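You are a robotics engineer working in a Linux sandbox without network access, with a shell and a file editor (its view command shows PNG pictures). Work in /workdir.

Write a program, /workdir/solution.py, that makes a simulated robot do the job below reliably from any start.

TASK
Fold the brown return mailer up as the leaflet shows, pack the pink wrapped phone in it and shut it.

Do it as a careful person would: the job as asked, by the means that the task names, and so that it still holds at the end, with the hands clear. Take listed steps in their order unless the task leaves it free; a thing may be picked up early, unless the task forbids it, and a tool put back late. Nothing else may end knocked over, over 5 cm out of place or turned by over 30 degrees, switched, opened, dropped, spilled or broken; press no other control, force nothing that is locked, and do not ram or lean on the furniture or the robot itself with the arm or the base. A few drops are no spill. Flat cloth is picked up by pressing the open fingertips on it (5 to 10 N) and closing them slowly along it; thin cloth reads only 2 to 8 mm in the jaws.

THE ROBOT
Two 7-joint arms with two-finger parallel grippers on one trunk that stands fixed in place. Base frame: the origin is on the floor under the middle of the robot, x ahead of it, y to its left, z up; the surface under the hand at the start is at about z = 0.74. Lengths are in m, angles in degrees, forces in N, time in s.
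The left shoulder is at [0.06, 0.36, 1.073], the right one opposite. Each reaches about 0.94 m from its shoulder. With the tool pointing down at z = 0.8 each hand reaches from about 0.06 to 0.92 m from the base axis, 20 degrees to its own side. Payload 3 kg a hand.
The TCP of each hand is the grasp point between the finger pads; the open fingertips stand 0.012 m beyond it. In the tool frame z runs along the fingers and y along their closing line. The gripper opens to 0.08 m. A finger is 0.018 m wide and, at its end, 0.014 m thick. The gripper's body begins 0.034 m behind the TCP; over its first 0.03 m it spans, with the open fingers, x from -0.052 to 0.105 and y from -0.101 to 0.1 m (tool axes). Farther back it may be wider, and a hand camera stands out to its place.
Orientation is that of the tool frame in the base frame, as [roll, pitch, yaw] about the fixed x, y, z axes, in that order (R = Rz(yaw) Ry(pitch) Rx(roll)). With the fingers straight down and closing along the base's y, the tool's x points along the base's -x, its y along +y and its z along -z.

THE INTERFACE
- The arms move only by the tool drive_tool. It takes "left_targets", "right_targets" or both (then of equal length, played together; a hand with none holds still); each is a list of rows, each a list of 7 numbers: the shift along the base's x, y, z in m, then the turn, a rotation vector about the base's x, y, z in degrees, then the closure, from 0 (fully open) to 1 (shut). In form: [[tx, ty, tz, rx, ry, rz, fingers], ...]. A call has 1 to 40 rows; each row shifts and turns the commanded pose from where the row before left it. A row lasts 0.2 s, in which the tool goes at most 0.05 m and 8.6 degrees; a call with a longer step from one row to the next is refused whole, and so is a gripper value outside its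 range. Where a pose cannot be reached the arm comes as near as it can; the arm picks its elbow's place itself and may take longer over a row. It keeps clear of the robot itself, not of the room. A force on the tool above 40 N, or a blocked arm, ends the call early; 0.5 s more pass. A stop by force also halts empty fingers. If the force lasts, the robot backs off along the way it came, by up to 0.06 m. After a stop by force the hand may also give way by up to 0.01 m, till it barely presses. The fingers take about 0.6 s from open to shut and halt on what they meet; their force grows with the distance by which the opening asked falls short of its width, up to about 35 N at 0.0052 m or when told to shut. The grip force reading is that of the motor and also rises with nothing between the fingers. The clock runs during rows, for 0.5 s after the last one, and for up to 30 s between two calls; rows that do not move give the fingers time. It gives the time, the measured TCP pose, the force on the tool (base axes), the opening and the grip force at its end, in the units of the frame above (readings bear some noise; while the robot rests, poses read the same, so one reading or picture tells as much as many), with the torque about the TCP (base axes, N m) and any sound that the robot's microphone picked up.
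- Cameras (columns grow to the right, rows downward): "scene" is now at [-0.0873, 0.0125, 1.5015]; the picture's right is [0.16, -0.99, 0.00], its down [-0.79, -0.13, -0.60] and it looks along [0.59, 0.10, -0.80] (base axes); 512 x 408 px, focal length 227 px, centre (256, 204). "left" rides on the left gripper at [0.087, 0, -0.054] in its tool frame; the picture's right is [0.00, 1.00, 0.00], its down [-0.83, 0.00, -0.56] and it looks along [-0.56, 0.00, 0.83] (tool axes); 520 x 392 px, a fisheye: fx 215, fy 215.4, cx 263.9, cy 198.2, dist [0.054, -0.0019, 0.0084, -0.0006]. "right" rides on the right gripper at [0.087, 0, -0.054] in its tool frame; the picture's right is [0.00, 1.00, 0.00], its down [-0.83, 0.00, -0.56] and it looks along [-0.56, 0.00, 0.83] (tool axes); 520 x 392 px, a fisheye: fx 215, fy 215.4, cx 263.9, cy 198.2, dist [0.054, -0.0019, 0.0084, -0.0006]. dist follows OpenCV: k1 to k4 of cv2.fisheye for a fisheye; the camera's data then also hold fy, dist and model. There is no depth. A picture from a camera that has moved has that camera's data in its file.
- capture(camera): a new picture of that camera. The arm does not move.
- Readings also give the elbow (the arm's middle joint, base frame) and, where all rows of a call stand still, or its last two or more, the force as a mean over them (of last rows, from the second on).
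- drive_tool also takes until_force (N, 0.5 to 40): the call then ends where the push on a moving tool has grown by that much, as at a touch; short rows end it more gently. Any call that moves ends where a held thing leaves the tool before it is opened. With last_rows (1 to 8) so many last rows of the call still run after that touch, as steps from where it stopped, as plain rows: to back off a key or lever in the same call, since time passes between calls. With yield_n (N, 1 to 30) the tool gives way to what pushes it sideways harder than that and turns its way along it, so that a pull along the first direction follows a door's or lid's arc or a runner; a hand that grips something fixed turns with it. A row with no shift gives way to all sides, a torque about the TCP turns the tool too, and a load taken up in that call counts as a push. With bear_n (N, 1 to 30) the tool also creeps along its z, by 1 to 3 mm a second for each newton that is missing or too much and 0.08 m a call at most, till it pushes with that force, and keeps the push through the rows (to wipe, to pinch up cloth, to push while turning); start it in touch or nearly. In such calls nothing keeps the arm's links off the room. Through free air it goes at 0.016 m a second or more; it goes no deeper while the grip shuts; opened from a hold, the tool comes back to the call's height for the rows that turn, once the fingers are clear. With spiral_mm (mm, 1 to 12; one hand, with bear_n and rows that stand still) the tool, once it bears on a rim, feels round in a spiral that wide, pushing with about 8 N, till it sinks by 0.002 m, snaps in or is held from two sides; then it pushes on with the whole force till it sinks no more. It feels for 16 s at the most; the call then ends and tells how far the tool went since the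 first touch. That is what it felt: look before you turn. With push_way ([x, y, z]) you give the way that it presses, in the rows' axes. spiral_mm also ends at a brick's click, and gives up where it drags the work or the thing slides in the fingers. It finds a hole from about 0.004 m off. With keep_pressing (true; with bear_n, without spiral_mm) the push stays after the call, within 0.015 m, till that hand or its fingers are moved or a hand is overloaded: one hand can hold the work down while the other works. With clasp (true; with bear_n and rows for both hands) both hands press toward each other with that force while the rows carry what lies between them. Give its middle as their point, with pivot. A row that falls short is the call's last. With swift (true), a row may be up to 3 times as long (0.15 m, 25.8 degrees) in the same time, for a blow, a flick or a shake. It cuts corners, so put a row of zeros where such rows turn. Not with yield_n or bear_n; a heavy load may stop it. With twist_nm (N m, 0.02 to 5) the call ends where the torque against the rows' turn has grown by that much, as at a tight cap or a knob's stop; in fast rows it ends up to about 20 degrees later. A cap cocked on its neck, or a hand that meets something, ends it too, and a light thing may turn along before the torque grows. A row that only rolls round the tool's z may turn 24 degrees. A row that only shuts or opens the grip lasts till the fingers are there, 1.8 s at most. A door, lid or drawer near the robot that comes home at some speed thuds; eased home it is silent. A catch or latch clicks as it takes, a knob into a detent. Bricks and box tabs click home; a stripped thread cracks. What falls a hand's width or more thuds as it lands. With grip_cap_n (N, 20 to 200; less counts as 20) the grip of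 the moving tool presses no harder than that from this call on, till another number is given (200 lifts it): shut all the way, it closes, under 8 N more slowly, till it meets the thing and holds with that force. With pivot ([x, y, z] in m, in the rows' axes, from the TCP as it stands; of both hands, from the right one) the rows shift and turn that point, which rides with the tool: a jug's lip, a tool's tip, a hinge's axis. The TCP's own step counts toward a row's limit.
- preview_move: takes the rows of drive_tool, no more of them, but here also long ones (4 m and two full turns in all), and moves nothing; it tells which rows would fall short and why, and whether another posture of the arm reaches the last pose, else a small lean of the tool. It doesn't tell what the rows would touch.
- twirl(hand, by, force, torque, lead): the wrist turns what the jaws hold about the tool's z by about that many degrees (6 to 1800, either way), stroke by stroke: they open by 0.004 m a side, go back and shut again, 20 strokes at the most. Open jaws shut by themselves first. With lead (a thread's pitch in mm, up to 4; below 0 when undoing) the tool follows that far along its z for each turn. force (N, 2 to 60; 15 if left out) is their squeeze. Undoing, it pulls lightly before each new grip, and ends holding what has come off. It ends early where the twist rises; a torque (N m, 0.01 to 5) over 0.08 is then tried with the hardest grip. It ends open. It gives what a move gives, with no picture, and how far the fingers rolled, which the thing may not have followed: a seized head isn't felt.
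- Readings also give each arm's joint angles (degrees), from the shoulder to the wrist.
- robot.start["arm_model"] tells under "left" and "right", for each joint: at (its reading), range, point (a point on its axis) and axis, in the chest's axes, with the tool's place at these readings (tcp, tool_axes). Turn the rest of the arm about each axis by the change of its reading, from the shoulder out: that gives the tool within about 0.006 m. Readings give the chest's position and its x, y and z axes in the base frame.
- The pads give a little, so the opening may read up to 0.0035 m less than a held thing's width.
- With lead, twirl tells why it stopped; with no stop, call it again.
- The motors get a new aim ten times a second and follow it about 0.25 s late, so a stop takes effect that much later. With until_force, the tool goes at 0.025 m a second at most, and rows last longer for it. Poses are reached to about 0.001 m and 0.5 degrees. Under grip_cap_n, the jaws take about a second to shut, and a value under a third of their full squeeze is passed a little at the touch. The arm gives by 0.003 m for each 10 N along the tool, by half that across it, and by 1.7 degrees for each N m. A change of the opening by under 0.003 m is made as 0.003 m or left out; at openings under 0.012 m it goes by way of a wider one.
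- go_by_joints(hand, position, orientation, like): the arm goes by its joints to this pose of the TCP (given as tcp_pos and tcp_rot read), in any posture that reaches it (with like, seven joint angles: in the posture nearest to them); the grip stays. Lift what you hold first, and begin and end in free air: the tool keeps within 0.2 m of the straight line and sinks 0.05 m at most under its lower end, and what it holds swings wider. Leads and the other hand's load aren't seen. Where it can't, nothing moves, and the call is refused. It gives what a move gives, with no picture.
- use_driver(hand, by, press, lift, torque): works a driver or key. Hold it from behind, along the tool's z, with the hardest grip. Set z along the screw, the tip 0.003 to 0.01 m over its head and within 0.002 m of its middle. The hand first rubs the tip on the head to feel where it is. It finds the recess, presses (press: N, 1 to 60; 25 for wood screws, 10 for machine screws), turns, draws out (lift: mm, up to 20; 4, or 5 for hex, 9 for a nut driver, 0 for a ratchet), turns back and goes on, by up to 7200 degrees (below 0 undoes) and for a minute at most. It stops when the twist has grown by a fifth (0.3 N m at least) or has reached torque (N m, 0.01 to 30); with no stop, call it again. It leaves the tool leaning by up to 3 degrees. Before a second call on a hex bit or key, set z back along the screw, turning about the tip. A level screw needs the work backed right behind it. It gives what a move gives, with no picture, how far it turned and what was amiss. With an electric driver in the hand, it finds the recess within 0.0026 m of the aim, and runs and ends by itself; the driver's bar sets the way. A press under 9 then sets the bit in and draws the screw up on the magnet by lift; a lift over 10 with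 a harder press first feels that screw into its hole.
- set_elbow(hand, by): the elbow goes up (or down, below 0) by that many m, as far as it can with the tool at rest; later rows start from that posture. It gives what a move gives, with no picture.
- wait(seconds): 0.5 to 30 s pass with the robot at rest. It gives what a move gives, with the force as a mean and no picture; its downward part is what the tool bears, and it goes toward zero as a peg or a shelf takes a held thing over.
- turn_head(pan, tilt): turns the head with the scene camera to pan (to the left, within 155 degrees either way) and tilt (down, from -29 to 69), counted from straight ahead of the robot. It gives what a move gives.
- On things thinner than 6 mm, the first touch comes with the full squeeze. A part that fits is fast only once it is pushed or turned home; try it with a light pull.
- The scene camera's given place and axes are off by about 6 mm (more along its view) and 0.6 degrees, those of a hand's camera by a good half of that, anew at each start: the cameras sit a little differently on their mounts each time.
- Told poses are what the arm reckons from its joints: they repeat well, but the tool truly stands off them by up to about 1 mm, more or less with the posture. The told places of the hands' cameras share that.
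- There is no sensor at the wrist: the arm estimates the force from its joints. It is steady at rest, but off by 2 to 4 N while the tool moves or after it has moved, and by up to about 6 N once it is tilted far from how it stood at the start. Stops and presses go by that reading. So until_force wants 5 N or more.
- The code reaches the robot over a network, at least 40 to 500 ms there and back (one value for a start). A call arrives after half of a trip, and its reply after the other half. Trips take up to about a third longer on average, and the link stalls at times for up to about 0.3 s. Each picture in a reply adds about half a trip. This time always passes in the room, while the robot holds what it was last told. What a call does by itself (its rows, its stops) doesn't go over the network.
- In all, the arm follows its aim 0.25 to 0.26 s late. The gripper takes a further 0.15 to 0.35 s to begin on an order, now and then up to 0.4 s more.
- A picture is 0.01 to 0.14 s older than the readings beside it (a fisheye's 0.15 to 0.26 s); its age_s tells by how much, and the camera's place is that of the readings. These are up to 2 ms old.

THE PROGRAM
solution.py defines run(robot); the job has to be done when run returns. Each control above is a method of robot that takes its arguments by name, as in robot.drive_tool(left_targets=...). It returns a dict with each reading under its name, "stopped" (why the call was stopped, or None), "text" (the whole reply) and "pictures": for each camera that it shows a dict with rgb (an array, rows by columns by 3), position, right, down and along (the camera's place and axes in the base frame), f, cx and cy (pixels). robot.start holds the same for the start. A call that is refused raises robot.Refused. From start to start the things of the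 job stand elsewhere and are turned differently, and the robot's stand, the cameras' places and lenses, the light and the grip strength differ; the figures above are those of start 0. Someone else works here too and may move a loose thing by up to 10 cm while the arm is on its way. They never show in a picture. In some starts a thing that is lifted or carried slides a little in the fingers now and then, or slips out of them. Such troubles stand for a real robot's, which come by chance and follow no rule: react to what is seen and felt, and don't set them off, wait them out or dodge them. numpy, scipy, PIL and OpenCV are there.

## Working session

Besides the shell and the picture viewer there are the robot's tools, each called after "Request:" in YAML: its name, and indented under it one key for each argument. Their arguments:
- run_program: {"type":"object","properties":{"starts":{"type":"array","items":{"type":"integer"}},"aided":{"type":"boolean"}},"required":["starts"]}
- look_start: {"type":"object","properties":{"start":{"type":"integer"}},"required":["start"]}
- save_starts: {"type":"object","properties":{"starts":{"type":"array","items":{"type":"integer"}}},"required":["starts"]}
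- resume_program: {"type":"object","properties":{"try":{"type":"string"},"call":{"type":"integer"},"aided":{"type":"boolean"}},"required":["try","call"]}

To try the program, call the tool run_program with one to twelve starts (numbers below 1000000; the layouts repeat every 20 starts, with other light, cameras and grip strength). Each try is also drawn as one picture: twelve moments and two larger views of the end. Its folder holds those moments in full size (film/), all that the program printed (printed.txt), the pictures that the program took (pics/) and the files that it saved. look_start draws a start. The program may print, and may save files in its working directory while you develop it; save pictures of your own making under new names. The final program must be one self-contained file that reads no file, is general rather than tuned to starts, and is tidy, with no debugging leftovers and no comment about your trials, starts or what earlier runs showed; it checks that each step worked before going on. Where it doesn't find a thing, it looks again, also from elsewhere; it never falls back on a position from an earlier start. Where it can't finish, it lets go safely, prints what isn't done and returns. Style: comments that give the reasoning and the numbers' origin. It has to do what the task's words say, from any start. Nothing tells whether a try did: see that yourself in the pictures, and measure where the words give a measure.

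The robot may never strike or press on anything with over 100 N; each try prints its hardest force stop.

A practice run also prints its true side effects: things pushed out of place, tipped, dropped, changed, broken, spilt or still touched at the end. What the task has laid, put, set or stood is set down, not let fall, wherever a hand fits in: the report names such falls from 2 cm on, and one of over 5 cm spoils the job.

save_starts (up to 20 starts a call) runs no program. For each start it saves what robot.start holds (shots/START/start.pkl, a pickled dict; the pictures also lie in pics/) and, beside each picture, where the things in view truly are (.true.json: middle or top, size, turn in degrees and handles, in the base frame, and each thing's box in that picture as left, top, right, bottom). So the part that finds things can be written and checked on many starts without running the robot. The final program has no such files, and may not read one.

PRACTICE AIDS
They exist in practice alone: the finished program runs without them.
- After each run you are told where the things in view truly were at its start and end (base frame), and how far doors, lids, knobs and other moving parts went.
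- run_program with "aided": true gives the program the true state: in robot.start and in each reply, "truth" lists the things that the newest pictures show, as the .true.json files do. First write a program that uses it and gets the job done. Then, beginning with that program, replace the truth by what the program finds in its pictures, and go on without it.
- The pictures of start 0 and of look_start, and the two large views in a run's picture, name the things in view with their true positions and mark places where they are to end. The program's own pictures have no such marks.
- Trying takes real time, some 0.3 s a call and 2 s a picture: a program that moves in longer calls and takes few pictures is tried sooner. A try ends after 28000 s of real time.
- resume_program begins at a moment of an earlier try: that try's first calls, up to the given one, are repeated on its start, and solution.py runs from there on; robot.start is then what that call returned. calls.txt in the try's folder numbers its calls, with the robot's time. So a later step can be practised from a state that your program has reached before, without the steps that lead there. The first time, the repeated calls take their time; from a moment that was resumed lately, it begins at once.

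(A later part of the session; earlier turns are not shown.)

```bash
cd /workdir; cat src/00_head.py src/10_arms.py src/20_card.py
```

```text
"""Fold the return mailer as its leaflet shows, pack the phone in it and shut it.

Order of work: slide the flat blank to a free spot, raise the front and back walls, turn the
blank to face the robot, fold the four ears in, roll both side walls over into their slots, lay
the phone in, crease the lid's wings and tuck flap, and shut the lid.

Lengths are in mm, angles in degrees, forces in N. Most poses are given in the box frame: its
origin lies on the table under the middle of the base panel, x runs along the long side, y toward
the lid, z up. Side +1 is the end at +x, side -1 the other.
"""
from contextlib import suppress
from itertools import zip_longest
from typing import NamedTuple

import cv2
import numpy as np
from scipy import ndimage
from scipy.optimize import least_squares
from scipy.spatial.transform import Rotation

LEFT, RIGHT = "left", "right"
HANDS = (LEFT, RIGHT)
OUTWARD = {LEFT: 1, RIGHT: -1}  # the sign of the base's y on each hand's own side
X, Y, Z = np.eye(3)


class Snag(Exception):
    """A step did not go as it should."""


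class OutOfReach(Snag):
    """An arm came only near a pose."""

    def __init__(self, hands):
        super().__init__("a pose is out of reach")
        self.hands = list(hands)


def sin(degrees):
    return np.sin(np.radians(degrees))


def cos(degrees):
    return np.cos(np.radians(degrees))


def wrap(degrees):
    return (degrees + 180) % 360 - 180


def vec(x, y, z=0.0):
    return np.array([x, y, z], float)


def spin(axis, degrees):
    """The matrix of a turn about a unit axis."""
    return Rotation.from_rotvec(np.asarray(axis, float) * degrees, degrees=True).as_matrix()


def steps(first, last, most):
    """Even values from just after first up to last, no more than most apart."""
    return np.linspace(first, last, max(1, int(np.ceil(abs(last - first) / most))) + 1)[1:]


# ---------------------------------------------------------------------------------------------
# The arms
# ---------------------------------------------------------------------------------------------

TIP = 12.4  # the fingertips stand this far beyond the TCP
HALF_FINGER = 9.0  # half of a finger's width, along the tool's x
FINGER = 14.0  # a finger's thickness, along the closing line
PAD_GIVE = 0.3  # by how much fingertips and card yield to a light touch
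OPEN = 80.0
FAST = 45.0  # mm a row; the robot allows 50
TURN = 8.0  # degrees a row; the robot allows 8.6
SHOULDERS = {hand: vec(60, 360 * OUTWARD[hand], 333) for hand in HANDS}  # z over the table
# How far the elbows swing outward about the line from shoulder to wrist. Each wrist bulges 125 mm
# toward the other arm, and this turns the bulge away.
ELBOWS = {LEFT: 42, RIGHT: 35}


class Pose(NamedTuple):
    """Where a hand is to be, how wide its jaws are (None: as before) and how fast it goes there."""

    p: np.ndarray
    R: np.ndarray
    w: float = None
    speed: float = FAST

    def moved(self, shift):
        return self._replace(p=self.p + shift)

    def at_least(self, height):
        return self.moved(Z * max(height - self.p[2], 0))

    def backed(self, distance):
        """Drawn back along the fingers."""
        return self.moved(-distance * self.R[:, 2])

    def turned(self, turn, about=(0, 0, 0)):
        return self._replace(p=about + turn @ (self.p - about), R=turn @ self.R)

    def halfway_to(self, other):
        turn = Rotation.from_matrix(other.R @ self.R.T).as_rotvec()
        return other._replace(p=(self.p + other.p) / 2, R=Rotation.from_rotvec(turn / 2).as_matrix() @ self.R)

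    def away_from(self, other):
        """A degree counts as 2 mm."""
        return max(np.linalg.norm(self.p - other.p), 2 * np.degrees(Rotation.from_matrix(self.R @ other.R.T).magnitude()))

    def jaws(self, width):
        return self._replace(w=width)

    def slow(self, speed):
        return self._replace(speed=speed)


class Leg(NamedTuple):
    step: np.ndarray
    count: int
    end: Pose


def leaning(toward, degrees, camera):
    """A hand whose wrist leans that far toward a level direction, its camera on the given side."""
    z = -Z * cos(degrees) - np.asarray(toward) * sin(degrees)
    x = camera - z * (camera @ z)
    x = x / np.linalg.norm(x)
    return np.column_stack([x, np.cross(z, x), z])


def upright(camera):
    return leaning(X, 0, camera)


def touching(point, R, width, corner=0.0):
    """The pose whose fingertips are at point; corner picks their edge along the tool's x."""
    return Pose(point - R @ (corner, 0, TIP), R, width)


def descent(pose, height=22):
    """Down to a pose on the table or the card: the last 7 mm slowly, as the arm lags its aim."""
    return [pose.moved(Z * height).slow(25), pose.moved(Z * 7).slow(8), pose.slow(2)]


class Arms:
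    """Moves the hands through poses that are given in the current frame."""

    def __init__(self, robot):
        self.robot = robot
        self.reply = robot.start
        self.clicks = 0
        self.table = {hand: 740.0 for hand in HANDS}  # as each arm reckons it; set by touch
        self.set_frame(0, 0, 0)
        self.aim = {}
        for hand in HANDS:
            self.aim[hand] = self.reading(hand)

    def set_frame(self, x, y, yaw):
        self.origin, self.axes = vec(x, y), spin(Z, yaw)

    def to_base(self, hand, pose):
        return pose.turned(self.axes).moved(self.origin + Z * self.table[hand])

    def to_frame(self, hand, pose):
        return pose.moved(-self.origin - Z * self.table[hand]).turned(self.axes.T)

    def reading(self, hand):
        R = Rotation.from_euler("xyz", self.reply[hand + "_tcp_rot"], degrees=True).as_matrix()
        return Pose(np.multiply(self.reply[hand + "_tcp_pos"], 1000), R, self.width(hand))

    def aimed(self, hand):
        return self.to_frame(hand, self.aim[hand]).slow(FAST)

    def actual(self, hand):
        return self.to_frame(hand, self.reading(hand))

    def width(self, hand):
        return 1000 * self.reply[hand + "_gripper_width"]

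    def force(self, hand):
        return self.axes.T @ self.reply[hand + "_ft_force"]

    def resync(self, hand):
        """Rows are relative to the robot's own aim, which a stop sets back to where the hand is."""
        self.aim[hand] = self.reading(hand).jaws(self.aim[hand].w)

    def legs(self, hand, way):
        """For each pose of a way: the step to it as a row would give it, and the rows that it takes."""
        legs, last = [], self.aim[hand]
        for pose in way:
            pose = self.to_base(hand, pose.jaws(last.w) if pose.w is None else pose)
            shift = pose.p - last.p
            turn = Rotation.from_matrix(pose.R @ last.R.T).as_rotvec(degrees=True)
            count = max(np.linalg.norm(shift) / pose.speed, np.linalg.norm(turn) / TURN)
            legs.append(Leg(np.r_[shift / 1000, turn], max(1, int(np.ceil(count - 1e-6))), pose))
            last = pose
        return legs

    def move(self, ways, still=0):
        """Play a list of poses for each hand named, pose for pose in step; then stand still."""
        legs = {hand: self.legs(hand, way) for hand, way in ways.items()}
        counts = [max(leg.count for leg in pair if leg) for pair in zip_longest(*legs.values())]
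        rows = {}
        for hand, own in legs.items():
            rows[hand] = [[*(leg.step / count).tolist(), float(np.clip(1 - leg.end.w / OPEN, 0, 1))]
                          for leg, count in zip(own, counts) for _ in range(count)]
            rows[hand] += [[0.0] * 6 + rows[hand][-1][6:]] * (sum(counts) + still - len(rows[hand]))
        ends = {hand: own[-1].end for hand, own in legs.items()}
        for first in range(0, sum(counts) + still, 40):
            self.take(self.robot.drive_tool(
                **{hand + "_targets": own[first:first + 40] for hand, own in rows.items()}))
            if self.reply["stopped"] or "out of reach" in self.reply["text"]:
                return self.cut_short(ways, ends, still)
        self.aim.update(ends)

    def cut_short(self, ways, ends, still):
        for hand in ways:
            self.aim[hand] = self.reading(hand).jaws(ends[hand].w)
        why = self.reply["stopped"]
        if not why:
            raise OutOfReach(ways)
        # Card that gives way between closing jaws is reported as lost, though nothing was held.
        if "left the tool" not in why or max(np.linalg.norm(ends[hand].p - self.aim[hand].p) for hand in ways) > 15:
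            raise Snag(why)
        self.move({hand: [way[-1].slow(5)] for hand, way in ways.items()}, still)

    def reach(self, targets, within):
        """A move through free air, which an arm that falls short may go on with."""
        for _ in range(3):
            with suppress(OutOfReach):
                self.move({hand: [pose] for hand, pose in targets.items()}, still=2)
            targets = {hand: pose for hand, pose in targets.items() if self.actual(hand).away_from(pose) > within}
            if not targets:
                return
            for hand in targets:
                self.resync(hand)
        raise OutOfReach(targets)

    def take(self, reply):
        self.reply = reply
        self.clicks += "click" in reply["text"]

    def go(self, hand, way, still=0):
        self.move({hand: way}, still)

    def grip(self, hand, width):
        """Two more rows pass, since the jaws begin up to 0.4 s late."""
        self.go(hand, [self.aimed(hand).jaws(width)], still=2)

    def wait(self, seconds):
        self.take(self.robot.wait(seconds=seconds))

    def model(self, hand, angles):
        """By the robot's model of an arm: the tool's pose as mm, and the elbow's swing."""
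        model = self.robot.start["arm_model"][hand]
        joints, tool = np.array(model["point"]), Pose(np.array(model["tcp"]), np.transpose(model["tool_axes"]))
        for index in reversed(range(len(joints))):
            turn, about = spin(model["axis"][index], angles[index] - model["at"][index]), joints[index].copy()
            tool, joints[index:] = tool.turned(turn, about), about + (joints[index:] - about) @ turn.T
        elbow, wrist = joints[3] - joints[0], joints[4] - joints[0]
        aside = np.cross(Z, wrist)
        above = np.cross(wrist, aside) / np.linalg.norm(wrist)
        swing = OUTWARD[hand] * np.degrees(np.arctan2(elbow @ aside, elbow @ above))
        return np.r_[1000 * tool.p, 200 * tool.R.ravel()], swing

    def rolled_over(self, hand):
        """With its first joint turned to the back, an arm cannot swing its elbow inward."""
        first, second = self.reply[hand + "_joint angles"][:2]
        return abs(first) > 90 and second < 0

    def swing_elbow(self, hand, swing, slack):
        """With the hand in free air; in steps of 18 degrees, which keep it within 20 mm of its place."""
        angles = np.array(self.reply[hand + "_joint angles"])
        limits = np.transpose(self.robot.start["arm_model"][hand]["range"]) + [[3], [-3]]
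        tool, now = self.model(hand, angles)
        # From an upper arm that leans back, the shoulder would roll over. Only the left arm may.
        if abs(now - swing) < slack or (hand == RIGHT and angles[1] < 0 and angles[0] > -90):
            return
        for goal in steps(now, swing, 18):
            def error(trial):
                there, swung = self.model(hand, trial)
                return np.r_[there - tool, 0.1 * (swung - goal)]  # the swing yields at a joint's end

            like = least_squares(error, np.clip(angles, *limits), bounds=limits, max_nfev=60).x
            if np.abs(like - angles).max() < 4:
                break
            if not self.go_by_joints(hand, self.reading(hand), like):
                break
            angles = like

    def go_by_joints(self, hand, pose, like):
        """To a pose in the base frame. Tells whether the robot found a way."""
        orientation = Rotation.from_matrix(pose.R).as_euler("xyz", degrees=True)
        try:
            self.take(self.robot.go_by_joints(hand=hand, position=(pose.p / 1000).tolist(),
                                              orientation=orientation.tolist(), like=[float(a) for a in like]))
        except self.robot.Refused:
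            return False
        self.resync(hand)
        return True

# ---------------------------------------------------------------------------------------------
# The mailer and the hands as shapes
# ---------------------------------------------------------------------------------------------

# Sizes of the blank, measured in rectified pictures of it. The creases lie at mid thickness.
HALF_CARD = 1.5
HALF_LENGTH = 93.3  # middle of the base to a side wall's crease
HALF_WIDTH = 51.5  # middle of the base to the front or back wall's crease
FRONT_HEIGHT = 44.0
BACK_HEIGHT = 45.0
EAR_CREASE, EAR_LENGTH = 90.0, 46.0
OUTER_HEIGHT, TOP_WIDTH, INNER_HEIGHT = 45.1, 6.8, 41.3  # the three strips of a side wall
SIDE_FLAP = OUTER_HEIGHT + TOP_WIDTH + INNER_HEIGHT
LID_DEPTH = 99.8
WING_CREASE = 82.0
TUCK_DEPTH, TUCK_HALF_WIDTH = 39.0, 76.0
LID_FLAP = BACK_HEIGHT + LID_DEPTH + TUCK_DEPTH
TUCK_CREASE = HALF_WIDTH + BACK_HEIGHT + LID_DEPTH  # in the flat blank
SIDES = (1, -1)


class Panel(NamedTuple):
    """Its plane has u along its crease and v away from it; way turns the parent's axes to these."""

    parent: str
    crease: tuple
    way: float
    outline: list


def named(part, side):
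    return f"{part} {side:+d}"


def mirrored(half):
    return half + [(-u, v) for u, v in reversed(half)]


def make_panels():
    def strip(half, depth):
        return mirrored([(half, 0), (half, depth)])

    # The blank can rock about its back crease, so base and back wall are each hinged to the table.
    panels = {
        "base": Panel(None, (0, HALF_WIDTH), 180, strip(HALF_LENGTH, 2 * HALF_WIDTH)),
        "front": Panel("base", (0, 2 * HALF_WIDTH), 0, mirrored(
            [(EAR_CREASE, 0), (EAR_CREASE, FRONT_HEIGHT), (11, FRONT_HEIGHT), (7, 37), (2, 34)])),
        "back": Panel(None, (0, HALF_WIDTH), 0, strip(EAR_CREASE, BACK_HEIGHT)),
        "lid": Panel("back", (0, BACK_HEIGHT), 0, strip(WING_CREASE, LID_DEPTH)),
        "tuck": Panel("lid", (0, LID_DEPTH), 0, mirrored(
            [(TUCK_HALF_WIDTH, 0), (TUCK_HALF_WIDTH, 17), (73, 28), (65, 36), (54, TUCK_DEPTH)])),
    }
    ear = [(1.6, 0), (42.6, 0), (42.6, 22), (28, EAR_LENGTH), (1.6, EAR_LENGTH)]
    wing = [(1, 0), (93, 0), (81, 34), (42, 34), (20, 23), (8, 13)]
    inner = mirrored([(48, 0), (46, INNER_HEIGHT), (10, INNER_HEIGHT), (9, 46)])
    for s in SIDES:
        outer, top = named("outer", s), named("top", s)
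        panels.update({
            outer: Panel("base", (-s * HALF_LENGTH, HALF_WIDTH), 90 * s, strip(51, OUTER_HEIGHT)),
            top: Panel(outer, (0, OUTER_HEIGHT), 0, strip(50, TOP_WIDTH)),
            named("inner", s): Panel(top, (0, TOP_WIDTH), 0, inner),
            named("front ear", s): Panel("front", (-s * EAR_CREASE, 0), 90 * s, [(s * u, v) for u, v in ear]),
            named("back ear", s): Panel("back", (s * EAR_CREASE, 0), -90 * s, [(-s * u, v) for u, v in ear]),
            named("wing", s): Panel("lid", (s * WING_CREASE, 0), -90 * s, [(-s * u, v) for u, v in wing]),
        })
    return panels


PANELS = make_panels()
CREASES = list(PANELS)  # each goes by the name of the panel that it turns


def lineage(name):
    return [name] + lineage(PANELS[name].parent) if name else []


def rim_samples(spacing=5.0):
    """Points along every outline: their panel, place and tangent, and the panel's creases."""
    owner, place, tangent = [], [], []
    for index, panel in enumerate(PANELS.values()):
        corners = np.array([vec(u, v) for u, v in panel.outline])
        for a, b in zip(corners, np.roll(corners, -1, axis=0)):
            count = int(np.ceil(np.linalg.norm(b - a) / spacing))
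            # The corner itself has no one tangent; it serves only for drawing.
            for share in np.r_[0, (np.arange(count) + 0.5) / count]:
                owner.append(index)
                place.append(a + share * (b - a))
                tangent.append((b - a) / np.linalg.norm(b - a) * (share > 0))
    return np.array(owner), np.array(place), np.array(tangent)


RIM_OWNER, RIM_PLACE, RIM_TANGENT = rim_samples()
RIM_STARTS = np.flatnonzero(np.diff(RIM_OWNER)) + 1
# MOVES[panel, crease]: whether turning the crease carries the panel along.
MOVES = np.array([[crease in lineage(name) for crease in CREASES] for name in PANELS])


def flat_blank(x, y, yaw, z):
    """A state of the mailer: its pose and each crease's angle."""
    return dict(dict.fromkeys(CREASES, 0.0), x=x, y=y, z=z, yaw=yaw)


def panel_frames(state):
    """Origins and axes of all panels in the base frame."""
    frames = {None: (vec(state["x"], state["y"], state["z"] + HALF_CARD), spin(Z, state["yaw"]))}
    for name, panel in PANELS.items():
        origin, axes = frames[panel.parent]
        a, b = panel.way, state[name]
        bend = np.array([[cos(a), -sin(a) * cos(b), sin(a) * sin(b)],
                         [sin(a), cos(a) * cos(b), -cos(a) * sin(b)],
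                         [0, sin(b), cos(b)]])
        frames[name] = (origin + axes @ vec(*panel.crease), axes @ bend)
    origins, axes = zip(*(frames[name] for name in PANELS))
    return np.array(origins), np.array(axes)


def on_panel(state, name, u, v):
    """A point of a panel, in the box frame."""
    origins, axes = panel_frames(dict(state, x=0, y=0, z=0, yaw=0))
    index = list(PANELS).index(name)
    return origins[index] + axes[index] @ vec(u, v)


def rim(state):
    """The rim samples in the base frame, with their tangents and their panels' normals."""
    origins, axes = panel_frames(state)
    own = axes[RIM_OWNER]
    return (origins[RIM_OWNER] + np.einsum("nij,nj->ni", own, RIM_PLACE),
            np.einsum("nij,nj->ni", own, RIM_TANGENT), own[:, :, 2])


def hand_blocks(width):
    """A hand as blocks (low corner, high corner) in its tool frame."""
    half = width / 2
    blocks = [((-32, -102, -100), (32, 102, -44)), ((-22, -102, -44), (22, 102, -34)),  # body
              ((-52, -17, -83), (-26, 17, -42)),  # the box opposite the camera
              ((-50, -50, -270), (50, 50, -100)),  # wrist
              ((-9, half, -6), (9, half + 14, TIP)), ((-9, -half - 14, -6), (9, -half, TIP)),
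              ((-11, half + 2, -34), (11, half + 26, -6)), ((-11, -half - 26, -34), (11, -half - 2, -6)),
              ((30, -18, -80), (105, 18, -44))]  # camera; must stay last
    return np.array(blocks, float)


def block_points(low, high, spacing):
    lines = [np.linspace(a, b, int(np.ceil((b - a) / spacing)) + 1) for a, b in zip(low, high)]
    return np.stack(np.meshgrid(*lines), axis=-1).reshape(-1, 3)


def hand_points(pose):
    return np.vstack([block_points(*block, 35) for block in hand_blocks(pose.w)]) @ pose.R.T + pose.p


def lowest(points, cell=15):
    """Of the points over each cell of the table, the lowest."""
    points = points[np.argsort(points[:, 2])]
    return points[np.unique(np.floor(points[:, :2] / cell), axis=0, return_index=True)[1]]
```

```bash
cd /workdir; cat src/40_poses.py src/50_table.py
```

```text
# ---------------------------------------------------------------------------------------------
# Hand poses for the folds, in the box frame
# ---------------------------------------------------------------------------------------------

LID_CREASE = vec(0, HALF_WIDTH + 0.8, HALF_CARD + BACK_HEIGHT)  # with the back wall at 89 degrees
RIDGE = HALF_CARD + OUTER_HEIGHT  # height of a side wall's upper creases
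TRAVEL = 220.0  # at this height the fingertips pass 20 mm over the upright lid and its tuck flap


def outer_face(crease, flat, fold, angle, radius):
    """A point on the outer face of a flap that has turned by angle from flat toward fold."""
    return (crease + radius * (flat * cos(angle) + fold * sin(angle))
            + HALF_CARD * (flat * sin(angle) - fold * cos(angle)))


def beside(point, outward, lean, width):
    """Both fingers side by side along a crease, their inner lower edge at point."""
    return touching(point, leaning(outward, lean, outward), width, -HALF_FINGER)


def one_finger(point, R, width, which, back=False, corner=0.0):
    """The finger that lies toward which has the end of its pad, or of its back, at point."""
    line = R[:, 1] * np.sign(R[:, 1] @ which)
    return touching(point - line * (width / 2 + FINGER * back), R, width, corner)


def holding(x, y, toward, lean, width):
    """Open fingertips that pin the flat card. 7 mm of overtravel make about 18 N."""
    return touching(vec(x, y, 2 * HALF_CARD - 7), leaning(toward, lean, toward), width, HALF_FINGER)


def pinning(pose, height=22):
    """The arm is stiffer at the first touch than at rest, so the overtravel is slow."""
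    return [pose.moved(Z * (height + 9)), pose.moved(Z * 11).slow(8), pose.slow(1.3)]


def sweeping(crease, outward, length, angle, lean, inset, width):
    """Fingers that fold a flap: first its edge rides up their face, then they ride on the flap."""
    if angle + lean < 90:
        point = outer_face(crease, outward, Z, angle, length) - inset * (outward * sin(lean) + Z * cos(lean))
    else:
        point = outer_face(crease, outward, Z, angle, length - inset)
    return beside(point, outward, lean, width)


def at_edge(point, outward, camera, width, lean):
    """The outer finger's pad at an edge of flat card. The lean lifts the other finger over it."""
    return one_finger(point, leaning(outward, lean, camera), width, outward)


# Shut fingers in two opposite inner corners of the flat blank leave it no way out. A corner, next
# to an ear or to the tuck flap, is given by its place and the way that it opens.
CAGES = [[(vec(side * (EAR_CREASE + EAR_LENGTH), -50), vec(side, -1)), (vec(-side * x, y), vec(-side, 1))]
         for side in SIDES for x, y in ((EAR_CREASE + EAR_LENGTH, 50), (TUCK_HALF_WIDTH, TUCK_CREASE))]
SQUARE_WAYS = (X, Y, -X, -Y)


def corners_of(cage, yaw):
    """Which hand takes which corner."""
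    return dict(zip(HANDS, sorted(cage, key=lambda corner: -(spin(Z, yaw) @ corner[0])[1])))


def in_corner(corner, camera, gap):
    """The arm sags by up to 1.2 mm; so the fingertips clear the table, yet meet the card's edge."""
    (point, opens), R = corner, upright(camera)
    return touching(point + opens * (np.abs(R @ (HALF_FINGER, FINGER, 0)) + gap) + 1.7 * Z, R, 0)


def prising(angle, push):
    """A pad pushed against the front edge, lifting base and front wall about the back crease."""
    radius = 2 * HALF_WIDTH + FRONT_HEIGHT - push
    return at_edge(vec(25, HALF_WIDTH - radius * cos(angle), 0.8 + radius * sin(angle)), -Y, -X, 46, 4)


# The hands work off the middle, so that the blocks on their bodies pass each other.
FRONT_CREASE = vec(-22, 1 - HALF_WIDTH, HALF_CARD)
BACK_CREASE = vec(-15, HALF_WIDTH, HALF_CARD)


def on_front(angle):
    # Over 26 degrees of lean the camera would meet the table, until the wall has risen.
    return sweeping(FRONT_CREASE, -Y, FRONT_HEIGHT, angle, np.interp(angle, (22, 60, 100, 140), (26, 35, 35, 26)),
                    np.interp(angle, (22, 45, 130), (7, 6, 11)), 70)


def on_back(angle, radius=None):
    """The back wall is raised by way of the lid, which stays in line with it."""
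    inset = np.interp(angle, (45, 85, 135), (9, 14, 90)) if radius is None else LID_FLAP - radius
    return sweeping(BACK_CREASE, Y, LID_FLAP, angle, np.interp(angle, (10, 30, 90, 135), (26, 45, 48, 25)),
                    inset, 70)


BACK_HOLD = holding(-160, 0, -X, 22, 72)  # on the near side flap, out of the way of the falling lid


def at_ear(side, wall, out, inward, wall_angle):
    """Shut fingers, laid nearly level to pass under the lid's wing. wall is -1 for the front.

    Their pushing edge is out from the ear's crease along x and inward from it along y.
    """
    height = 23 + HALF_FINGER * sin(58)
    crease = HALF_WIDTH + height / np.tan(np.radians(wall_angle))
    point = vec(side * (EAR_CREASE + out), wall * (crease - inward + FINGER), height)
    return touching(point, leaning(side * X, 58, Z), 0, HALF_FINGER)


def past_ear(side, wall, out, inward):
    """One finger of the open hand, thin enough to press an ear almost flat on its wall."""
    lean, height = (16, 27) if wall > 0 else (3, 12)  # at the back the hand leans away from the lid
    crease = HALF_WIDTH + 0.15 * height  # the walls stand at about 81 degrees by then
    point = vec(side * (EAR_CREASE + out), wall * (crease - inward), height)
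    return one_finger(point, leaning(-Y, lean, -Y), OPEN, -side * X, back=True, corner=-HALF_FINGER * wall)


def ear_hold(side):
    return holding(-100 * side, 0, -Y, 8, 76)


def on_front_wall(x, lean, height, width):
    """Jaws astride the standing front wall, which they will hold at 88 degrees."""
    outward = np.sign(x) * X
    return touching(vec(x, -HALF_WIDTH - 0.7, height), spin(X, 2) @ leaning(outward, lean, outward), width)


STEADYING = on_front_wall(-58, 36, 31, 44)  # leans out of the way of the hand with the phone
LEADING = on_front_wall(-30, 4, 31, 36)  # beside the notch; the inner finger stays over the phone


def under_side(side, angle):
    return sweeping(vec(side * HALF_LENGTH, -22, HALF_CARD), side * X, SIDE_FLAP, angle,
                    np.interp(angle, (10, 35), (26, 35)), np.interp(angle, (10, 30), (11, 12)), 0)


def raising_side(side, angle):
    """The back of the inner finger bears 10 mm under the side flap's edge."""
    outward, lean = side * X, np.interp(angle, (20, 50, 80), (15, 12, 0))
    edge = outer_face(vec(side * HALF_LENGTH, 0, HALF_CARD), outward, Z, angle, SIDE_FLAP)
    point = edge - 10 * (outward * sin(lean) + Z * cos(lean))
    return one_finger(point, leaning(outward, lean, -Y), 44, -outward, back=True)


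def rolling_side(side, angle):
    """The same finger lays the flap's upper part over the ears."""
    radius = TOP_WIDTH + np.interp(angle, (50, 90), (32, 41))
    point = outer_face(vec(side * HALF_LENGTH, 0, RIDGE), Z, -side * X, angle, radius)
    return one_finger(point, upright(-Y), 44, -side * X, back=True)


def astride_side(side, x, height, width):
    """Jaws astride the side wall, the inner finger's pad at x."""
    return one_finger(vec(side * x, 0, height), upright(-Y), width, -side * X)


def on_lid_top(side, lid, width, above=0):
    """Jaws over the flat tuck flap, down to the lid, at the end whose wing is to be folded."""
    pose = touching(LID_CREASE + vec(55 * side, 0, LID_DEPTH - 2 + above), leaning(-side * X, 4, -side * X), width)
    return pose.turned(spin(X, lid), LID_CREASE)


def at_wing(side, point, width, back=False):
    """The hand comes in nearly level from the side, astride the upright lid's edge."""
    return one_finger(LID_CREASE + point + Z * 70.5, leaning(side * X, 70, -Z), width, -Y, back, -HALF_FINGER)


def folding_wing(side, angle, radius, width=50):
    """The front finger pushes the wing round with its back, and past 90 degrees with its pad."""
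    return at_wing(side, outer_face(side * WING_CREASE * X, side * X, -Y, angle, radius), width, angle <= 90)


def folding_tuck(side, angle, radius):
    """As for a wing, from above, by the hand that is not at that side's wing."""
    point = outer_face(LID_CREASE + vec(25 * side, 0, LID_DEPTH), Z, -Y, angle, radius)
    return one_finger(point, upright(-side * X), 50, -Y, angle <= 90)


def drawing_lid(lid, tuck, gap=-1.5):
    """Fingertips on the bent tuck flap, 8 mm past its crease, draw the lid forward and down."""
    R = leaning(-Y, np.clip(lid - 35, 0, 28), -Y)
    up, back = spin(X, lid) @ Z, spin(X, lid) @ Y
    normal = spin(X, lid + tuck) @ Y
    point = outer_face(LID_CREASE + LID_DEPTH * up, up, -back, tuck, 8)
    return touching(point + normal * (gap + HALF_FINGER * abs(R[:, 0] @ normal)), R, 60)


def before_tuck(point):
    return beside(point, -Y, 28, 60)


def on_tuck(opening, angle, radius=29):
    """The fingers on the tuck flap, bent by angle, of a lid that stands that far open."""
    along, down = spin(X, 90 - opening) @ Z, -spin(X, 90 - opening) @ Y
    return before_tuck(outer_face(LID_CREASE + LID_DEPTH * along, along, down, angle, radius))


def hooking(hand, opening, lean=36, width=59):
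    """One finger behind the back wall, the other on the lid, so that the pushes balance."""
    reach = width * cos(lean) - 1.2
    point = LID_CREASE + vec(0, -reach, reach * np.tan(np.radians(opening)) + HALF_CARD / cos(opening))
    return one_finger(point, leaning(Y, lean, -OUTWARD[hand] * X), width, -Y)


def on_phone(phone, camera, width=OPEN, height=10):
    """Jaws across the phone; 10 mm off its middle, away from the hand that will steady the box."""
    return touching(phone.middle + 10 * camera + Z * height, upright(camera), width)


def hand_at(side):
    """With the box facing the robot, its +x end lies to the robot's right."""
    return RIGHT if side > 0 else LEFT


# ---------------------------------------------------------------------------------------------
# The table: where there is room, and how to get the blank there
# ---------------------------------------------------------------------------------------------

BLANK_MIDDLE = vec(0, 50)  # of the smallest circle round the flat blank; its weight acts near it
BLANK = lowest(rim(flat_blank(0, 0, 0, 0))[0], 20)
SHORTEST, LONGEST = 207, 700  # from shoulder to wrist, by the range of the elbow joint


class Needs(NamedTuple):
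    """What a stretch of work takes, in the box frame."""

    yaw: float
    card: np.ndarray  # points that the card will occupy
    hands: list  # (hand, pose) at their farthest
    borne: list  # places that need the table under them

    def points(self):
        return lowest(np.vstack([self.card] + [hand_points(pose) for _, pose in self.hands])) @ spin(Z, self.yaw).T

    def cramp(self, origins):
        """How far a wrist comes within 255 mm of its shoulder; at about 235 it would meet it."""
        near = [np.linalg.norm(wrist(hand, pose.turned(spin(Z, self.yaw)), origins)[:, :2], axis=1)
                for hand, pose in self.hands]
        return np.maximum(255 - np.min(near, axis=0), 0)


def wrist(hand, pose, origins=0):
    """From the shoulder to the wrist's centre, 207 mm behind the TCP and 88 mm off the tool's axis."""
    flange = origins + pose.p - 207 * pose.R[:, 2] - SHOULDERS[hand]
    radial = flange - np.multiply.outer(flange @ pose.R[:, 2], pose.R[:, 2])
    return flange - 88 * radial / np.linalg.norm(radial, axis=-1, keepdims=True).clip(88)


def stretch(hand, pose, origins=0):
    return np.linalg.norm(wrist(hand, pose, origins), axis=-1)


def arm_margin(hand, pose, origins):
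    """How far a pose, shifted by each origin, is within what the arm can do."""
    length, places = stretch(hand, pose, origins), origins + pose.p
    # The robot keeps its TCP over 215 mm ahead of its own axis, and as far from the other shoulder.
    other = np.linalg.norm((places - SHOULDERS[hand] * (1, -1, 1))[:, :2], axis=1)
    return np.minimum.reduce([LONGEST - length, length - SHORTEST, places[:, 0] - 215, other - 220])


def grasping(phone, like):
    """Of the two ways round, the one with the camera nearer to like.

    Far out, the jaws take the nearer end and the hand leans toward its shoulder: along the phone
    till the camera would meet a tray, across it till a finger would meet the table.
    """
    along, across, _ = spin(Z, phone.yaw).T
    plain = on_phone(phone, along * np.sign(along @ like))
    along, across = (way * np.sign(way @ (SHOULDERS[RIGHT] - phone.middle)) for way in (along, across))
    for share in np.linspace(0, 1, 11):
        lean = spin(np.cross(Z, along), 20 * share) @ spin(np.cross(Z, across), 7 * share)
        pose = plain.turned(lean, plain.p).moved(share * (35 * along + 2 * Z))
        if stretch(RIGHT, pose) < LONGEST:
            break
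    return pose


def within_easy_reach(phone):
    return stretch(RIGHT, on_phone(phone, -X)) < LONGEST


class Table:
    """A map from above, of how far each place is from other things and from the table's edge."""

    CELL = 5.0
    CORNER, FAR_CORNER = vec(0, -750), vec(1200, 900)

    def __init__(self, views, height):
        self.shape = tuple(np.round((self.FAR_CORNER - self.CORNER) / self.CELL).astype(int)[1::-1] + 1)
        self.cells = block_points(self.CORNER, self.FAR_CORNER, self.CELL).reshape(*self.shape, 3)
        places = self.cells + Z * height
        # A thing hides the table behind it from one camera, but seldom from all.
        blue = np.zeros(self.shape, bool)
        for view in views:
            blue |= view.sample(np.where(view.hidden, 1, view.brown), view.pixels(places), 1.0) < 0.25
        blue = ndimage.binary_opening(blue, np.ones((3, 3)))
        labels, count = ndimage.label(blue)
        if not count:
            raise Snag("the table is not found")
        sizes = np.bincount(labels[blue])
        top = np.argwhere(sizes[labels] * blue > 0.05 * sizes.max())[:, ::-1].astype(np.int32)
        self.top = cv2.fillConvexPoly(np.zeros(self.shape, np.uint8), cv2.convexHull(top), 1) > 0
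        self.inside = self.signed_distance(self.top)
        self.things = ~blue & (self.inside > 15)  # the edge itself is ragged in the pictures

    def signed_distance(self, mask):
        return (ndimage.distance_transform_edt(mask) - ndimage.distance_transform_edt(~mask)) * self.CELL

    def index(self, points):
        cell = np.round((points[..., :2] - self.CORNER[:2]) / self.CELL).astype(int)
        return np.clip(cell[..., 1], 0, self.shape[0] - 1), np.clip(cell[..., 0], 0, self.shape[1] - 1)

    def distance_from(self, points):
        clear = np.ones(self.shape, bool)
        clear[self.index(points)] = False
        return ndimage.distance_transform_edt(clear) * self.CELL

    def disregard(self, outlines, margin):
        """Take things of the job, given by convex outlines, off the map."""
        mask = np.zeros(self.shape, np.uint8)
        for outline in outlines:
            cv2.fillConvexPoly(mask, cv2.convexHull(np.column_stack(self.index(outline)[::-1]).astype(np.int32)), 1)
        self.things &= ndimage.distance_transform_edt(mask == 0) * self.CELL > margin
        labels, _ = ndimage.label(self.things)
        self.things &= np.bincount(labels.ravel())[labels] > 12  # smaller specks are glints and fringes
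        self.room = self.signed_distance(~self.things)
        # What stands tall, like a leaflet, hides the table up to its far edge. The rest are trays.
        at_far_edge = self.things & (self.inside[self.index(self.cells + 45 * X)] < 0)
        self.headroom = self.signed_distance(~(np.isin(labels, labels[at_far_edge]) & self.things))

    def margin(self, needs, origins):
        """The least clearance, support or reach to spare, with the box frame at each origin."""
        points, turn = needs.points(), spin(Z, needs.yaw)
        cells, height = self.index(origins[:, None] + points), points[:, 2]
        # Trays are under 30 mm high. Easels are under 280, and lean back by over 0.3 of their height.
        margins = [np.maximum(self.room[cells], height - 30).min(1),
                   np.maximum(self.headroom[cells] + 0.3 * height, height - 280).min(1)]
        margins += [self.inside[self.index(origins + turn @ place)] for place in needs.borne]
        margins += [arm_margin(hand, pose.turned(turn), origins) for hand, pose in needs.hands]
        return np.min(margins, axis=0)

    def best_spot(self, choices, liked, reach=200):
        """The needs and the origin that leave most room; at a tie, the first choice, near liked."""
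        origins = liked + square(reach, 10)
        margin = np.array([self.margin(needs, origins) for needs in choices])
        toll = [0.4 * needs.cramp(origins) + 2 * rank for rank, needs in enumerate(choices)]
        merit = np.minimum(margin, 18) - toll - 0.04 * np.linalg.norm(origins - liked, axis=1)
        choice, place = np.unravel_index(merit.argmax(), merit.shape)
        if margin[choice, place] < -5:
            raise Snag("there is no room on the table to work")
        return choices[choice], origins[place]


def wall_needs():
    """Raising the front and back walls, the lid pointing to the robot's left."""
    hands = [(RIGHT, on_front(20).moved(-25 * Y)), (LEFT, on_back(5).moved(25 * Y)), (RIGHT, BACK_HOLD),
             (RIGHT, prising(0, 0)), (LEFT, on_back(125))]
    # The side flaps sweep a circle when the blank is turned afterwards.
    circle = np.array([spin(Z, -angle) @ vec(x, y) for angle in range(0, 91, 6)
                       for x in (-187, 187) for y in (-46, 46)])
    return Needs(0, np.vstack([BLANK, circle]), hands, [vec(-160, -50), vec(-160, 50), vec(0, 100), vec(60, -60)])


def side_needs(yaw):
    """Folding the ears and side walls and packing, the front wall facing the robot."""
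    hands = [(RIGHT, on_phone(Phone(vec(0, 0), 0), X)), (LEFT, LEADING)]
    for side in SIDES:
        worker, holder = hand_at(side), hand_at(-side)
        hands += [(worker, under_side(side, 16).moved(side * 25 * X)), (worker, raising_side(side, 22).moved(side * 15 * X)),
                  (holder, ear_hold(side)), (holder, on_front_wall(-56 * side, 27, 27, 48))]
        for wall in (-1, 1):
            hands += [(worker, at_ear(side, wall, 58, -18, 85)), (worker, past_ear(side, wall, 34, 20))]
    card = np.vstack([block_points(vec(-191, -55), vec(191, 55), 20),
                      block_points(vec(-116, 150, 140), vec(116, 150, 140), 20)])  # the lid, pushed back
    return Needs(yaw, card, hands, [vec(x, y) for x in (-160, 160) for y in (-60, 60)])


def lid_needs():
    """Creasing the wings and the tuck flap, and shutting the lid."""
    hands = [(LEFT, LEADING), (RIGHT, on_tuck(30, 45).moved(-50 * Y)), (LEFT, hooking(LEFT, 30).moved(30 * Y))]
    hands += [(hand_at(side), folding_wing(side, -20, 24).moved(side * 40 * X)) for side in SIDES]
    hands += [(LEFT, on_lid_top(1, -35, 60, 50)), (RIGHT, on_lid_top(-1, -15, 60, 50))]
    card = block_points(vec(-96, -55), vec(96, 55), 20)
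    return Needs(-90, card, hands, [vec(x, y) for x in (-70, 70) for y in (-50, 45)])


def touch_needs(yaw):
    """The ways in which both hands can touch the flat blank, side by side."""
    choices = []
    for pair in (((0, -40), (0, 180)), ((-120, 0), (120, 0)), ((-120, 0), (60, 160)), ((120, 0), (-60, 160)),
                 ((-115, -70), (115, 70)), ((115, -70), (-115, 70))):
        left, right = sorted((vec(*point, 2 * HALF_CARD) for point in pair), key=lambda point: -(spin(Z, yaw) @ point)[1])
        line = (left - right) / np.linalg.norm(left - right)
        if (spin(Z, yaw) @ line)[1] > cos(60):
            hands = [(hand, touching(point, leaning(way, 8, way), 0, HALF_FINGER))
                     for hand, point, way in ((LEFT, left, line), (RIGHT, right, -line))]
            choices.append(Needs(yaw, np.zeros((0, 3)), hands, []))
    return choices


def cage_needs(cage, yaw):
    """Sliding the flat blank, whichever way round the hands are."""
    hands = [(hand, in_corner(corner, camera, 5)) for hand, corner in corners_of(cage, yaw).items() for camera in SQUARE_WAYS]
    return Needs(yaw, BLANK, hands, list(BLANK_MIDDLE + square(35, 70)))


def plan_slide(table, state, goal):
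    """The cheapest way to slide the flat blank to goal, at yaw 0, with changes of cage.

    Returns the first cage, the poses (x, y, yaw) for it, and the poses of the whole way.
    """
    spacing, half, yaws = 15.0, 16, np.arange(0, 360, 7.5)
    size = 2 * half + 1
    middles = goal + BLANK_MIDDLE + square(half * spacing, spacing)
    toll = np.full((len(CAGES), len(yaws), size, size), np.inf)
    for cage, turn in np.ndindex(toll.shape[:2]):
        axes = spin(Z, yaws[turn])
        line = axes @ (CAGES[cage][0][0] - CAGES[cage][1][0])
        # The hands stay side by side within 65 degrees, or one arm would reach over the other.
        if abs(line[1]) > cos(65) * np.linalg.norm(line):
            needs, origins = cage_needs(CAGES[cage], yaws[turn]), middles - axes @ BLANK_MIDDLE
            lack = np.maximum(20 - table.margin(needs, origins), 0)
            toll[cage, turn].flat = 1 + (lack / 5) ** 2 + (needs.cramp(origins) / 6) ** 2
    toll[..., [0, -1], :] = toll[..., [0, -1]] = np.inf
    # In mm of way: a change of cage, 7.5 degrees of turn, a cell along x or y.
    moves = [(0, by, 300) for by in range(1, len(CAGES))]
    moves += [(axis, by, length) for axis, length in ((1, 20), (2, 15), (3, 15)) for by in (1, -1)]
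    cost = np.full(toll.shape, np.inf)
    cost[:, 0, half, half] = 0
    while True:
        options = np.array([np.roll(cost + length * toll, -by, axis) for axis, by, length in moves])
        if not (options.min(0) < cost).any():
            break
        cost = np.minimum(cost, options.min(0))
    middle = vec(state["x"], state["y"]) + spin(Z, state["yaw"]) @ BLANK_MIDDLE
    cell = np.clip(np.round((middle - goal - BLANK_MIDDLE)[:2] / spacing).astype(int) + half, 1, size - 2)
    turn = int(round(state["yaw"] / 7.5)) % len(yaws)
    first = int(np.argmin((cost + 300 * toll)[:, turn, cell[0], cell[1]]))
    node = [first, turn, *cell]
    hands = np.vstack([hand_points(pose) for _, pose in cage_needs(CAGES[first], state["yaw"]).hands])
    if table.margin(Needs(state["yaw"], hands, [], []), vec(state["x"], state["y"])[None])[0] < -8:
        raise Snag("there is no room for the fingers at the blank's edges")
    way, length = [np.r_[middle[:2], state["yaw"]]], None
    while cost[tuple(node)] > 0:
        axis, by, _ = moves[np.argmin(options[(slice(None), *node)])]
        node[axis] = (node[axis] + by) % toll.shape[axis]
        if axis == 0 and length is None:
            length = len(way)
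        way.append(np.r_[middles[node[2] * size + node[3], :2], way[-1][2] + wrap(yaws[node[1]] - way[-1][2])])
    way.append(np.r_[(goal + BLANK_MIDDLE)[:2], way[-1][2] - wrap(way[-1][2])])
    way = np.array([np.r_[pose[:2] - (spin(Z, pose[2]) @ BLANK_MIDDLE)[:2], pose[2]] for pose in way])
    # Round the lattice's corners off, keeping both ends.
    smooth = ndimage.uniform_filter1d(np.pad(way[:length], ((1, 1), (0, 0)), "edge"), 3, axis=0, mode="nearest")
    return CAGES[first], smooth, way


def plan_parking(table, phone, swept):
    """The nearest place for the phone off the swept ground, where the right hand can get at it."""
    away = table.distance_from(swept)
    origins = phone.middle + square(400, 10)
    best = None
    for yaw in range(150, 301, 30):  # the hand's camera toward the robot or its right
        lying = Phone(vec(0, 0), 0)
        needs = Needs(yaw, lying.outline(), [(RIGHT, on_phone(lying, X))], [vec(-70, 0), vec(70, 0)])
        gap = away[table.index(origins[:, None] + Phone(vec(0, 0), yaw).outline())].min(1)
        margin = np.minimum(table.margin(needs, origins), gap - 10)
        way = np.linalg.norm(origins - phone.middle, axis=1) + 2 * abs(wrap(2 * (yaw - phone.yaw)))
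        merit = np.minimum(margin, 20) - 0.3 * needs.cramp(origins) - 0.02 * way
        if best is None or merit.max() > best[0]:
            best = merit.max(), margin[merit.argmax()], Phone(origins[merit.argmax()], yaw)
    if best[1] < 0:
        raise Snag("there is no room to put the phone aside")
    return best[2]
```

```bash
cd /workdir; cat src/60_watch.py
```

```text
# ---------------------------------------------------------------------------------------------
# Keeping track of the mailer and the phone
# ---------------------------------------------------------------------------------------------

# In the base frame: over the leaflets' 265 mm, and out of the head camera's view of the work.
REST = {hand: Pose(vec(430, 380 * OUTWARD[hand], 335), upright(OUTWARD[hand] * Y), OPEN) for hand in HANDS}
REST_POSTURE = (-130, 47, 134, 147, -33, 73, -64)  # by the arms' model, with the elbow swung out
PLACE = {"x": 15.0, "y": 15.0, "yaw": 6.0}  # prior standard deviations of the mailer's pose
CAMERAS = ("scene", LEFT, RIGHT)
HEAD_PAN, HEAD_TILT = 8, 56  # toward the middle of both arms' reach


def lookouts(swing):
    """Both hands over the mailer, their cameras swung from the outside toward the robot."""
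    cameras = {hand: spin(Z, OUTWARD[hand] * swing) @ Y * OUTWARD[hand] for hand in HANDS}
    return {hand: Pose(vec(0, 160 * OUTWARD[hand], TRAVEL), leaning(camera, 12, camera), OPEN)
            for hand, camera in cameras.items()}


def apart(state, other):
    """How far two poses of the mailer differ; a degree counts as 3 mm, as at its rim."""
    return max(np.hypot(state["x"] - other["x"], state["y"] - other["y"]), 3 * abs(wrap(state["yaw"] - other["yaw"])))


class Watch:
    """Finds the mailer and the phone, and keeps the arms' frame on the mailer."""

    def __init__(self, robot):
        self.robot, self.arms = robot, Arms(robot)
        self.mounts = {camera: np.zeros(6) for camera in CAMERAS}
        self.table = self.box = self.phone = None
        self.loose = set()  # the creases that may have turned since the last look
        self.views = []

    def capture(self, cameras=CAMERAS):
        hands = {hand: self.arms.reading(hand) for hand in HANDS}
        self.views = [View(camera, self.robot.capture(camera=camera)["pictures"][camera], hands, self.mounts)
                      for camera in cameras]
        return self.views

    def believe(self, state):
        self.box = state
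        self.arms.set_frame(state["x"], state["y"], state["yaw"])

    def expect(self, angles):
        """Note what a step should make of these creases, for the next look to check."""
        self.box = dict(self.box, **angles)
        self.loose |= set(angles)

    def crept(self, shift):
        """Note that a push has slid the mailer by so much in its own frame."""
        x, y, _ = self.arms.origin + self.arms.axes @ shift
        self.believe(dict(self.box, x=x, y=y))

    def start_afresh(self, hand):
        """To the hand's rest in a plain posture. Going by its joints, it may sink by 50 mm."""
        arms = self.arms
        with suppress(OutOfReach):
            arms.go(hand, [self.aloft(hand, arms.aimed(hand).at_least(TRAVEL + 50))])
        arms.go_by_joints(hand, REST[hand].moved(Z * arms.table[hand]), REST_POSTURE)

    def fly(self, targets):
        """An arm that falls short may be caught in a poor posture, so it starts afresh."""
        try:
            self.fly_by_stages(targets)
        except OutOfReach as short:
            for hand in short.hands:
                self.start_afresh(hand)
            self.fly_by_stages(targets)

    def fly_by_stages(self, targets):
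        """Straight up, across over the lid, and straight down.

        The robot moves its joints as little as it can, so the elbows drift by up to 70 degrees on
        such a way. They are swung out again between its stages.
        """
        arms = self.arms
        up = {hand: self.aloft(hand, arms.aimed(hand)) for hand in targets}
        over = {hand: self.aloft(hand, target) for hand, target in targets.items()}
        stages = [up, over, targets]
        if max(up[hand].away_from(over[hand]) for hand in targets) > 150:
            stages.insert(1, {hand: self.aloft(hand, up[hand].halfway_to(over[hand])) for hand in targets})
        for stage in stages:
            if stage is over or max(pose.away_from(arms.aimed(hand)) for hand, pose in stage.items()) > 1:
                for hand in targets:
                    self.set_elbow(hand, stage[hand], ELBOWS[hand], 14)
                arms.reach(stage, 2.5 if stage is targets else 30)

    def set_elbow(self, hand, pose, swing, slack):
        """For a move to pose. Within 220 mm of its shoulder, a swung wrist's bulge would meet it."""
        near = np.linalg.norm(wrist(hand, pose.turned(self.arms.axes), self.arms.origin)[:2])
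        self.arms.swing_elbow(hand, np.interp(near, (220, 245), (min(swing, 15), swing)), slack)

    def aloft(self, hand, pose):
        """At the height for travel, and shifted by the least that leaves it within the arm's reach."""
        arms, pose, shifts = self.arms, pose.at_least(TRAVEL), square(150, 10)
        margin = arm_margin(hand, pose.turned(arms.axes), arms.origin + shifts)
        return pose.moved(shifts[np.argmax(np.minimum(margin, 8) - 0.2 * np.linalg.norm(shifts, axis=1))] @ arms.axes)

    def fly_in_base(self, targets):
        self.fly({hand: self.arms.to_frame(hand, pose.moved(Z * self.arms.table[hand]))
                  for hand, pose in targets.items()})

    def rest(self, hands=HANDS):
        self.fly_in_base({hand: REST[hand] for hand in hands})

    def look_out(self, swing):
        poses = lookouts(swing)
        middle = rim(self.box)[0].mean(0)
        _, origin = self.table.best_spot([Needs(0, np.zeros((0, 3)), list(poses.items()), [])],
                                         vec(max(middle[0], 400), middle[1]))
        self.fly_in_base({hand: pose.moved(origin) for hand, pose in poses.items()})
        return self.capture()

    def survey(self):
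        """Find the blank, the phone and the free part of the table, and calibrate the cameras."""
        arms = self.arms
        # The hands may start over a leaflet, so they draw back before they turn.
        arms.set_frame(0, 0, 0)
        arms.reach({hand: arms.aimed(hand)._replace(p=vec(430, arms.aimed(hand).p[1], 335)) for hand in HANDS}, 30)
        arms.reach(REST, 30)
        wide = self.find_blank()
        near = self.look_out(0)
        self.believe(fit(near, self.box, PLACE).state)
        self.feel_table()
        near += self.look_out(90)
        for mount in self.mounts.values():
            mount[:] = 0
        height = np.mean(list(arms.table.values()))
        result = fit(wide + near, dict(self.box, z=height), PLACE, (10, 7, 5, 3, 3, 3, 3), calibrate=True)
        if result.support() < 0.7:
            raise Snag("the blank was moved while it was being measured")
        self.believe(result.state)
        self.map_table(wide + near)

    def find_blank(self):
        views, height = [], self.arms.table[LEFT]
        for pan in (HEAD_PAN, 40, -25):
            self.arms.take(self.robot.turn_head(pan=pan, tilt=HEAD_TILT))
            views += self.capture()
            table = Table(views, height)
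            cells = table.cells[::2, ::2][table.things[::2, ::2]]
            cells = cells[views[-3].sample(views[-3].evidence, views[-3].pixels(cells + Z * height)[None])[0] > 0]
            if not len(cells):
                continue
            # The blank fits into its own outline fairly well in three ways, so its edges must decide.
            guesses = [search(views, flat_blank(0, 0, 0, height), cells, sector + np.arange(-12, 13, 6))
                       for sector in range(0, 360, 30)]
            state = max((fit(views, guess, PLACE, (10, 10, 7, 5)) for guess in guesses), key=Fit.support).state
            result = fit(views, state, PLACE, (10, 7, 5, 3, 3, 3), calibrate=True)
            self.phone = find_phone(views, height)
            if result.support() > 0.6 and self.phone:
                self.believe(result.state)
                self.map_table(views)
                return views
        raise Snag("the flat mailer and the phone are not both to be seen")

    def map_table(self, views):
        self.table = Table(views, self.box["z"])
        self.table.disregard(np.split(rim(self.box)[0], RIM_STARTS), 12)
        self.table.disregard([self.phone.outline()], 20)

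    def feel_table(self):
        """Each arm errs by a millimetre, a third of the card's edge; so each touches the card."""
        arms = self.arms
        poses = dict(self.table.best_spot(touch_needs(self.box["yaw"]), arms.origin, 0)[0].hands)
        self.hover({hand: pose.moved(Z * 60) for hand, pose in poses.items()})
        arms.move({hand: [pose.moved(Z * 20).slow(20)] for hand, pose in poses.items()})
        for height in np.arange(7.5, -16, -2.5):
            arms.move({hand: [pose.moved(Z * height).slow(4)] for hand, pose in poses.items()}, still=1)
            felt = {hand: arms.actual(hand).p[2] - pose.p[2] for hand, pose in poses.items()}
            if min(felt.values()) > height + 2:
                for hand in HANDS:
                    arms.table[hand] += felt[hand] + PAD_GIVE
                return
        raise Snag("the fingers do not meet the card")

    def locate(self, views):
        """Fit the mailer from where it should be, or else from ever farther round about."""
        spread = dict(PLACE, **{crease: 15.0 if crease in self.loose else 2.0 for crease in CREASES})
        loose = [crease for crease in CREASES if crease in self.loose]
        for reach, sectors in ((40, [0]), (140, [0, -30, 30]), (210, range(0, 360, 30))):
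            guesses = [search(views, self.box, square(reach, reach / 14), sector + np.arange(-12, 13, 3))
                       for sector in sectors]
            state = max((fit(views, guess, PLACE, (10, 7)) for guess in guesses), key=Fit.support).state
            result = fit(views, scan(views, state, loose), spread)
            if result.support() > 0.7:
                return result
        return None

    def look(self):
        for swing in (0, 60):
            result = self.locate(self.look_out(swing))
            if result:
                self.believe(result.state)
                if "lid" in self.loose and self.box["lid"] > 60:
                    self.box["lid"] = lid_by_print(self.views[1:], self.box)
                self.loose.clear()
                self.phone = find_phone(self.views, self.box["z"]) or self.phone
                return
        raise Snag("the mailer is not to be seen where it should be")

    def seek_phone(self):
        """With the right hand high and out of the way; the head turns back afterwards."""
        self.rest([RIGHT])
        for pan in (HEAD_PAN, -25, 40):
            self.arms.take(self.robot.turn_head(pan=pan, tilt=HEAD_TILT))
            phone = find_phone(self.capture(), self.box["z"])
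            if phone:
                break
        self.arms.take(self.robot.turn_head(pan=HEAD_PAN, tilt=HEAD_TILT))
        if phone is None:
            raise Snag("the phone is not to be seen")
        return phone

    def hover(self, targets, **elbows):
        """Fly from high up to just short of the card, and set the elbows for the work there."""
        self.fly(targets)
        for hand in targets:
            self.set_elbow(hand, targets[hand], elbows.get(hand, ELBOWS[hand]), 6)

    def approach(self, targets, **elbows):
        """Hover, and make sure from close by that the mailer is still there."""
        self.hover(targets, **elbows)
        result = fit(self.capture(), self.box, dict(x=3.0, y=3.0, yaw=1.0), (7, 5, 3, 3))
        if result.support() < 0.5 or apart(result.state, self.box) > 6:
            raise Snag("the mailer has been moved")
        self.believe(result.state)

    def carry(self, poses, way, speed, turn):
        """Take hands that hold the mailer along poses (x, y, yaw) of it, at mm and degrees a row."""
        places = [np.array([self.box["x"], self.box["y"], self.box["yaw"]])]
        for place in way:
            change = place - places[-1]
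            change[2] = wrap(change[2])
            count = int(np.ceil(max(np.hypot(*change[:2]) / speed, abs(change[2]) / turn)))
            places += list(places[-1] + np.outer(np.arange(1, count + 1) / max(count, 1), change))
        self.arms.set_frame(0, 0, 0)
        self.box = dict(self.box, **dict(zip(PLACE, places[-1])))
        try:
            self.arms.move({hand: [pose.turned(spin(Z, yaw)).moved(vec(x, y)) for x, y, yaw in places]
                            for hand, pose in poses.items()})
        finally:
            self.believe(self.box)
```

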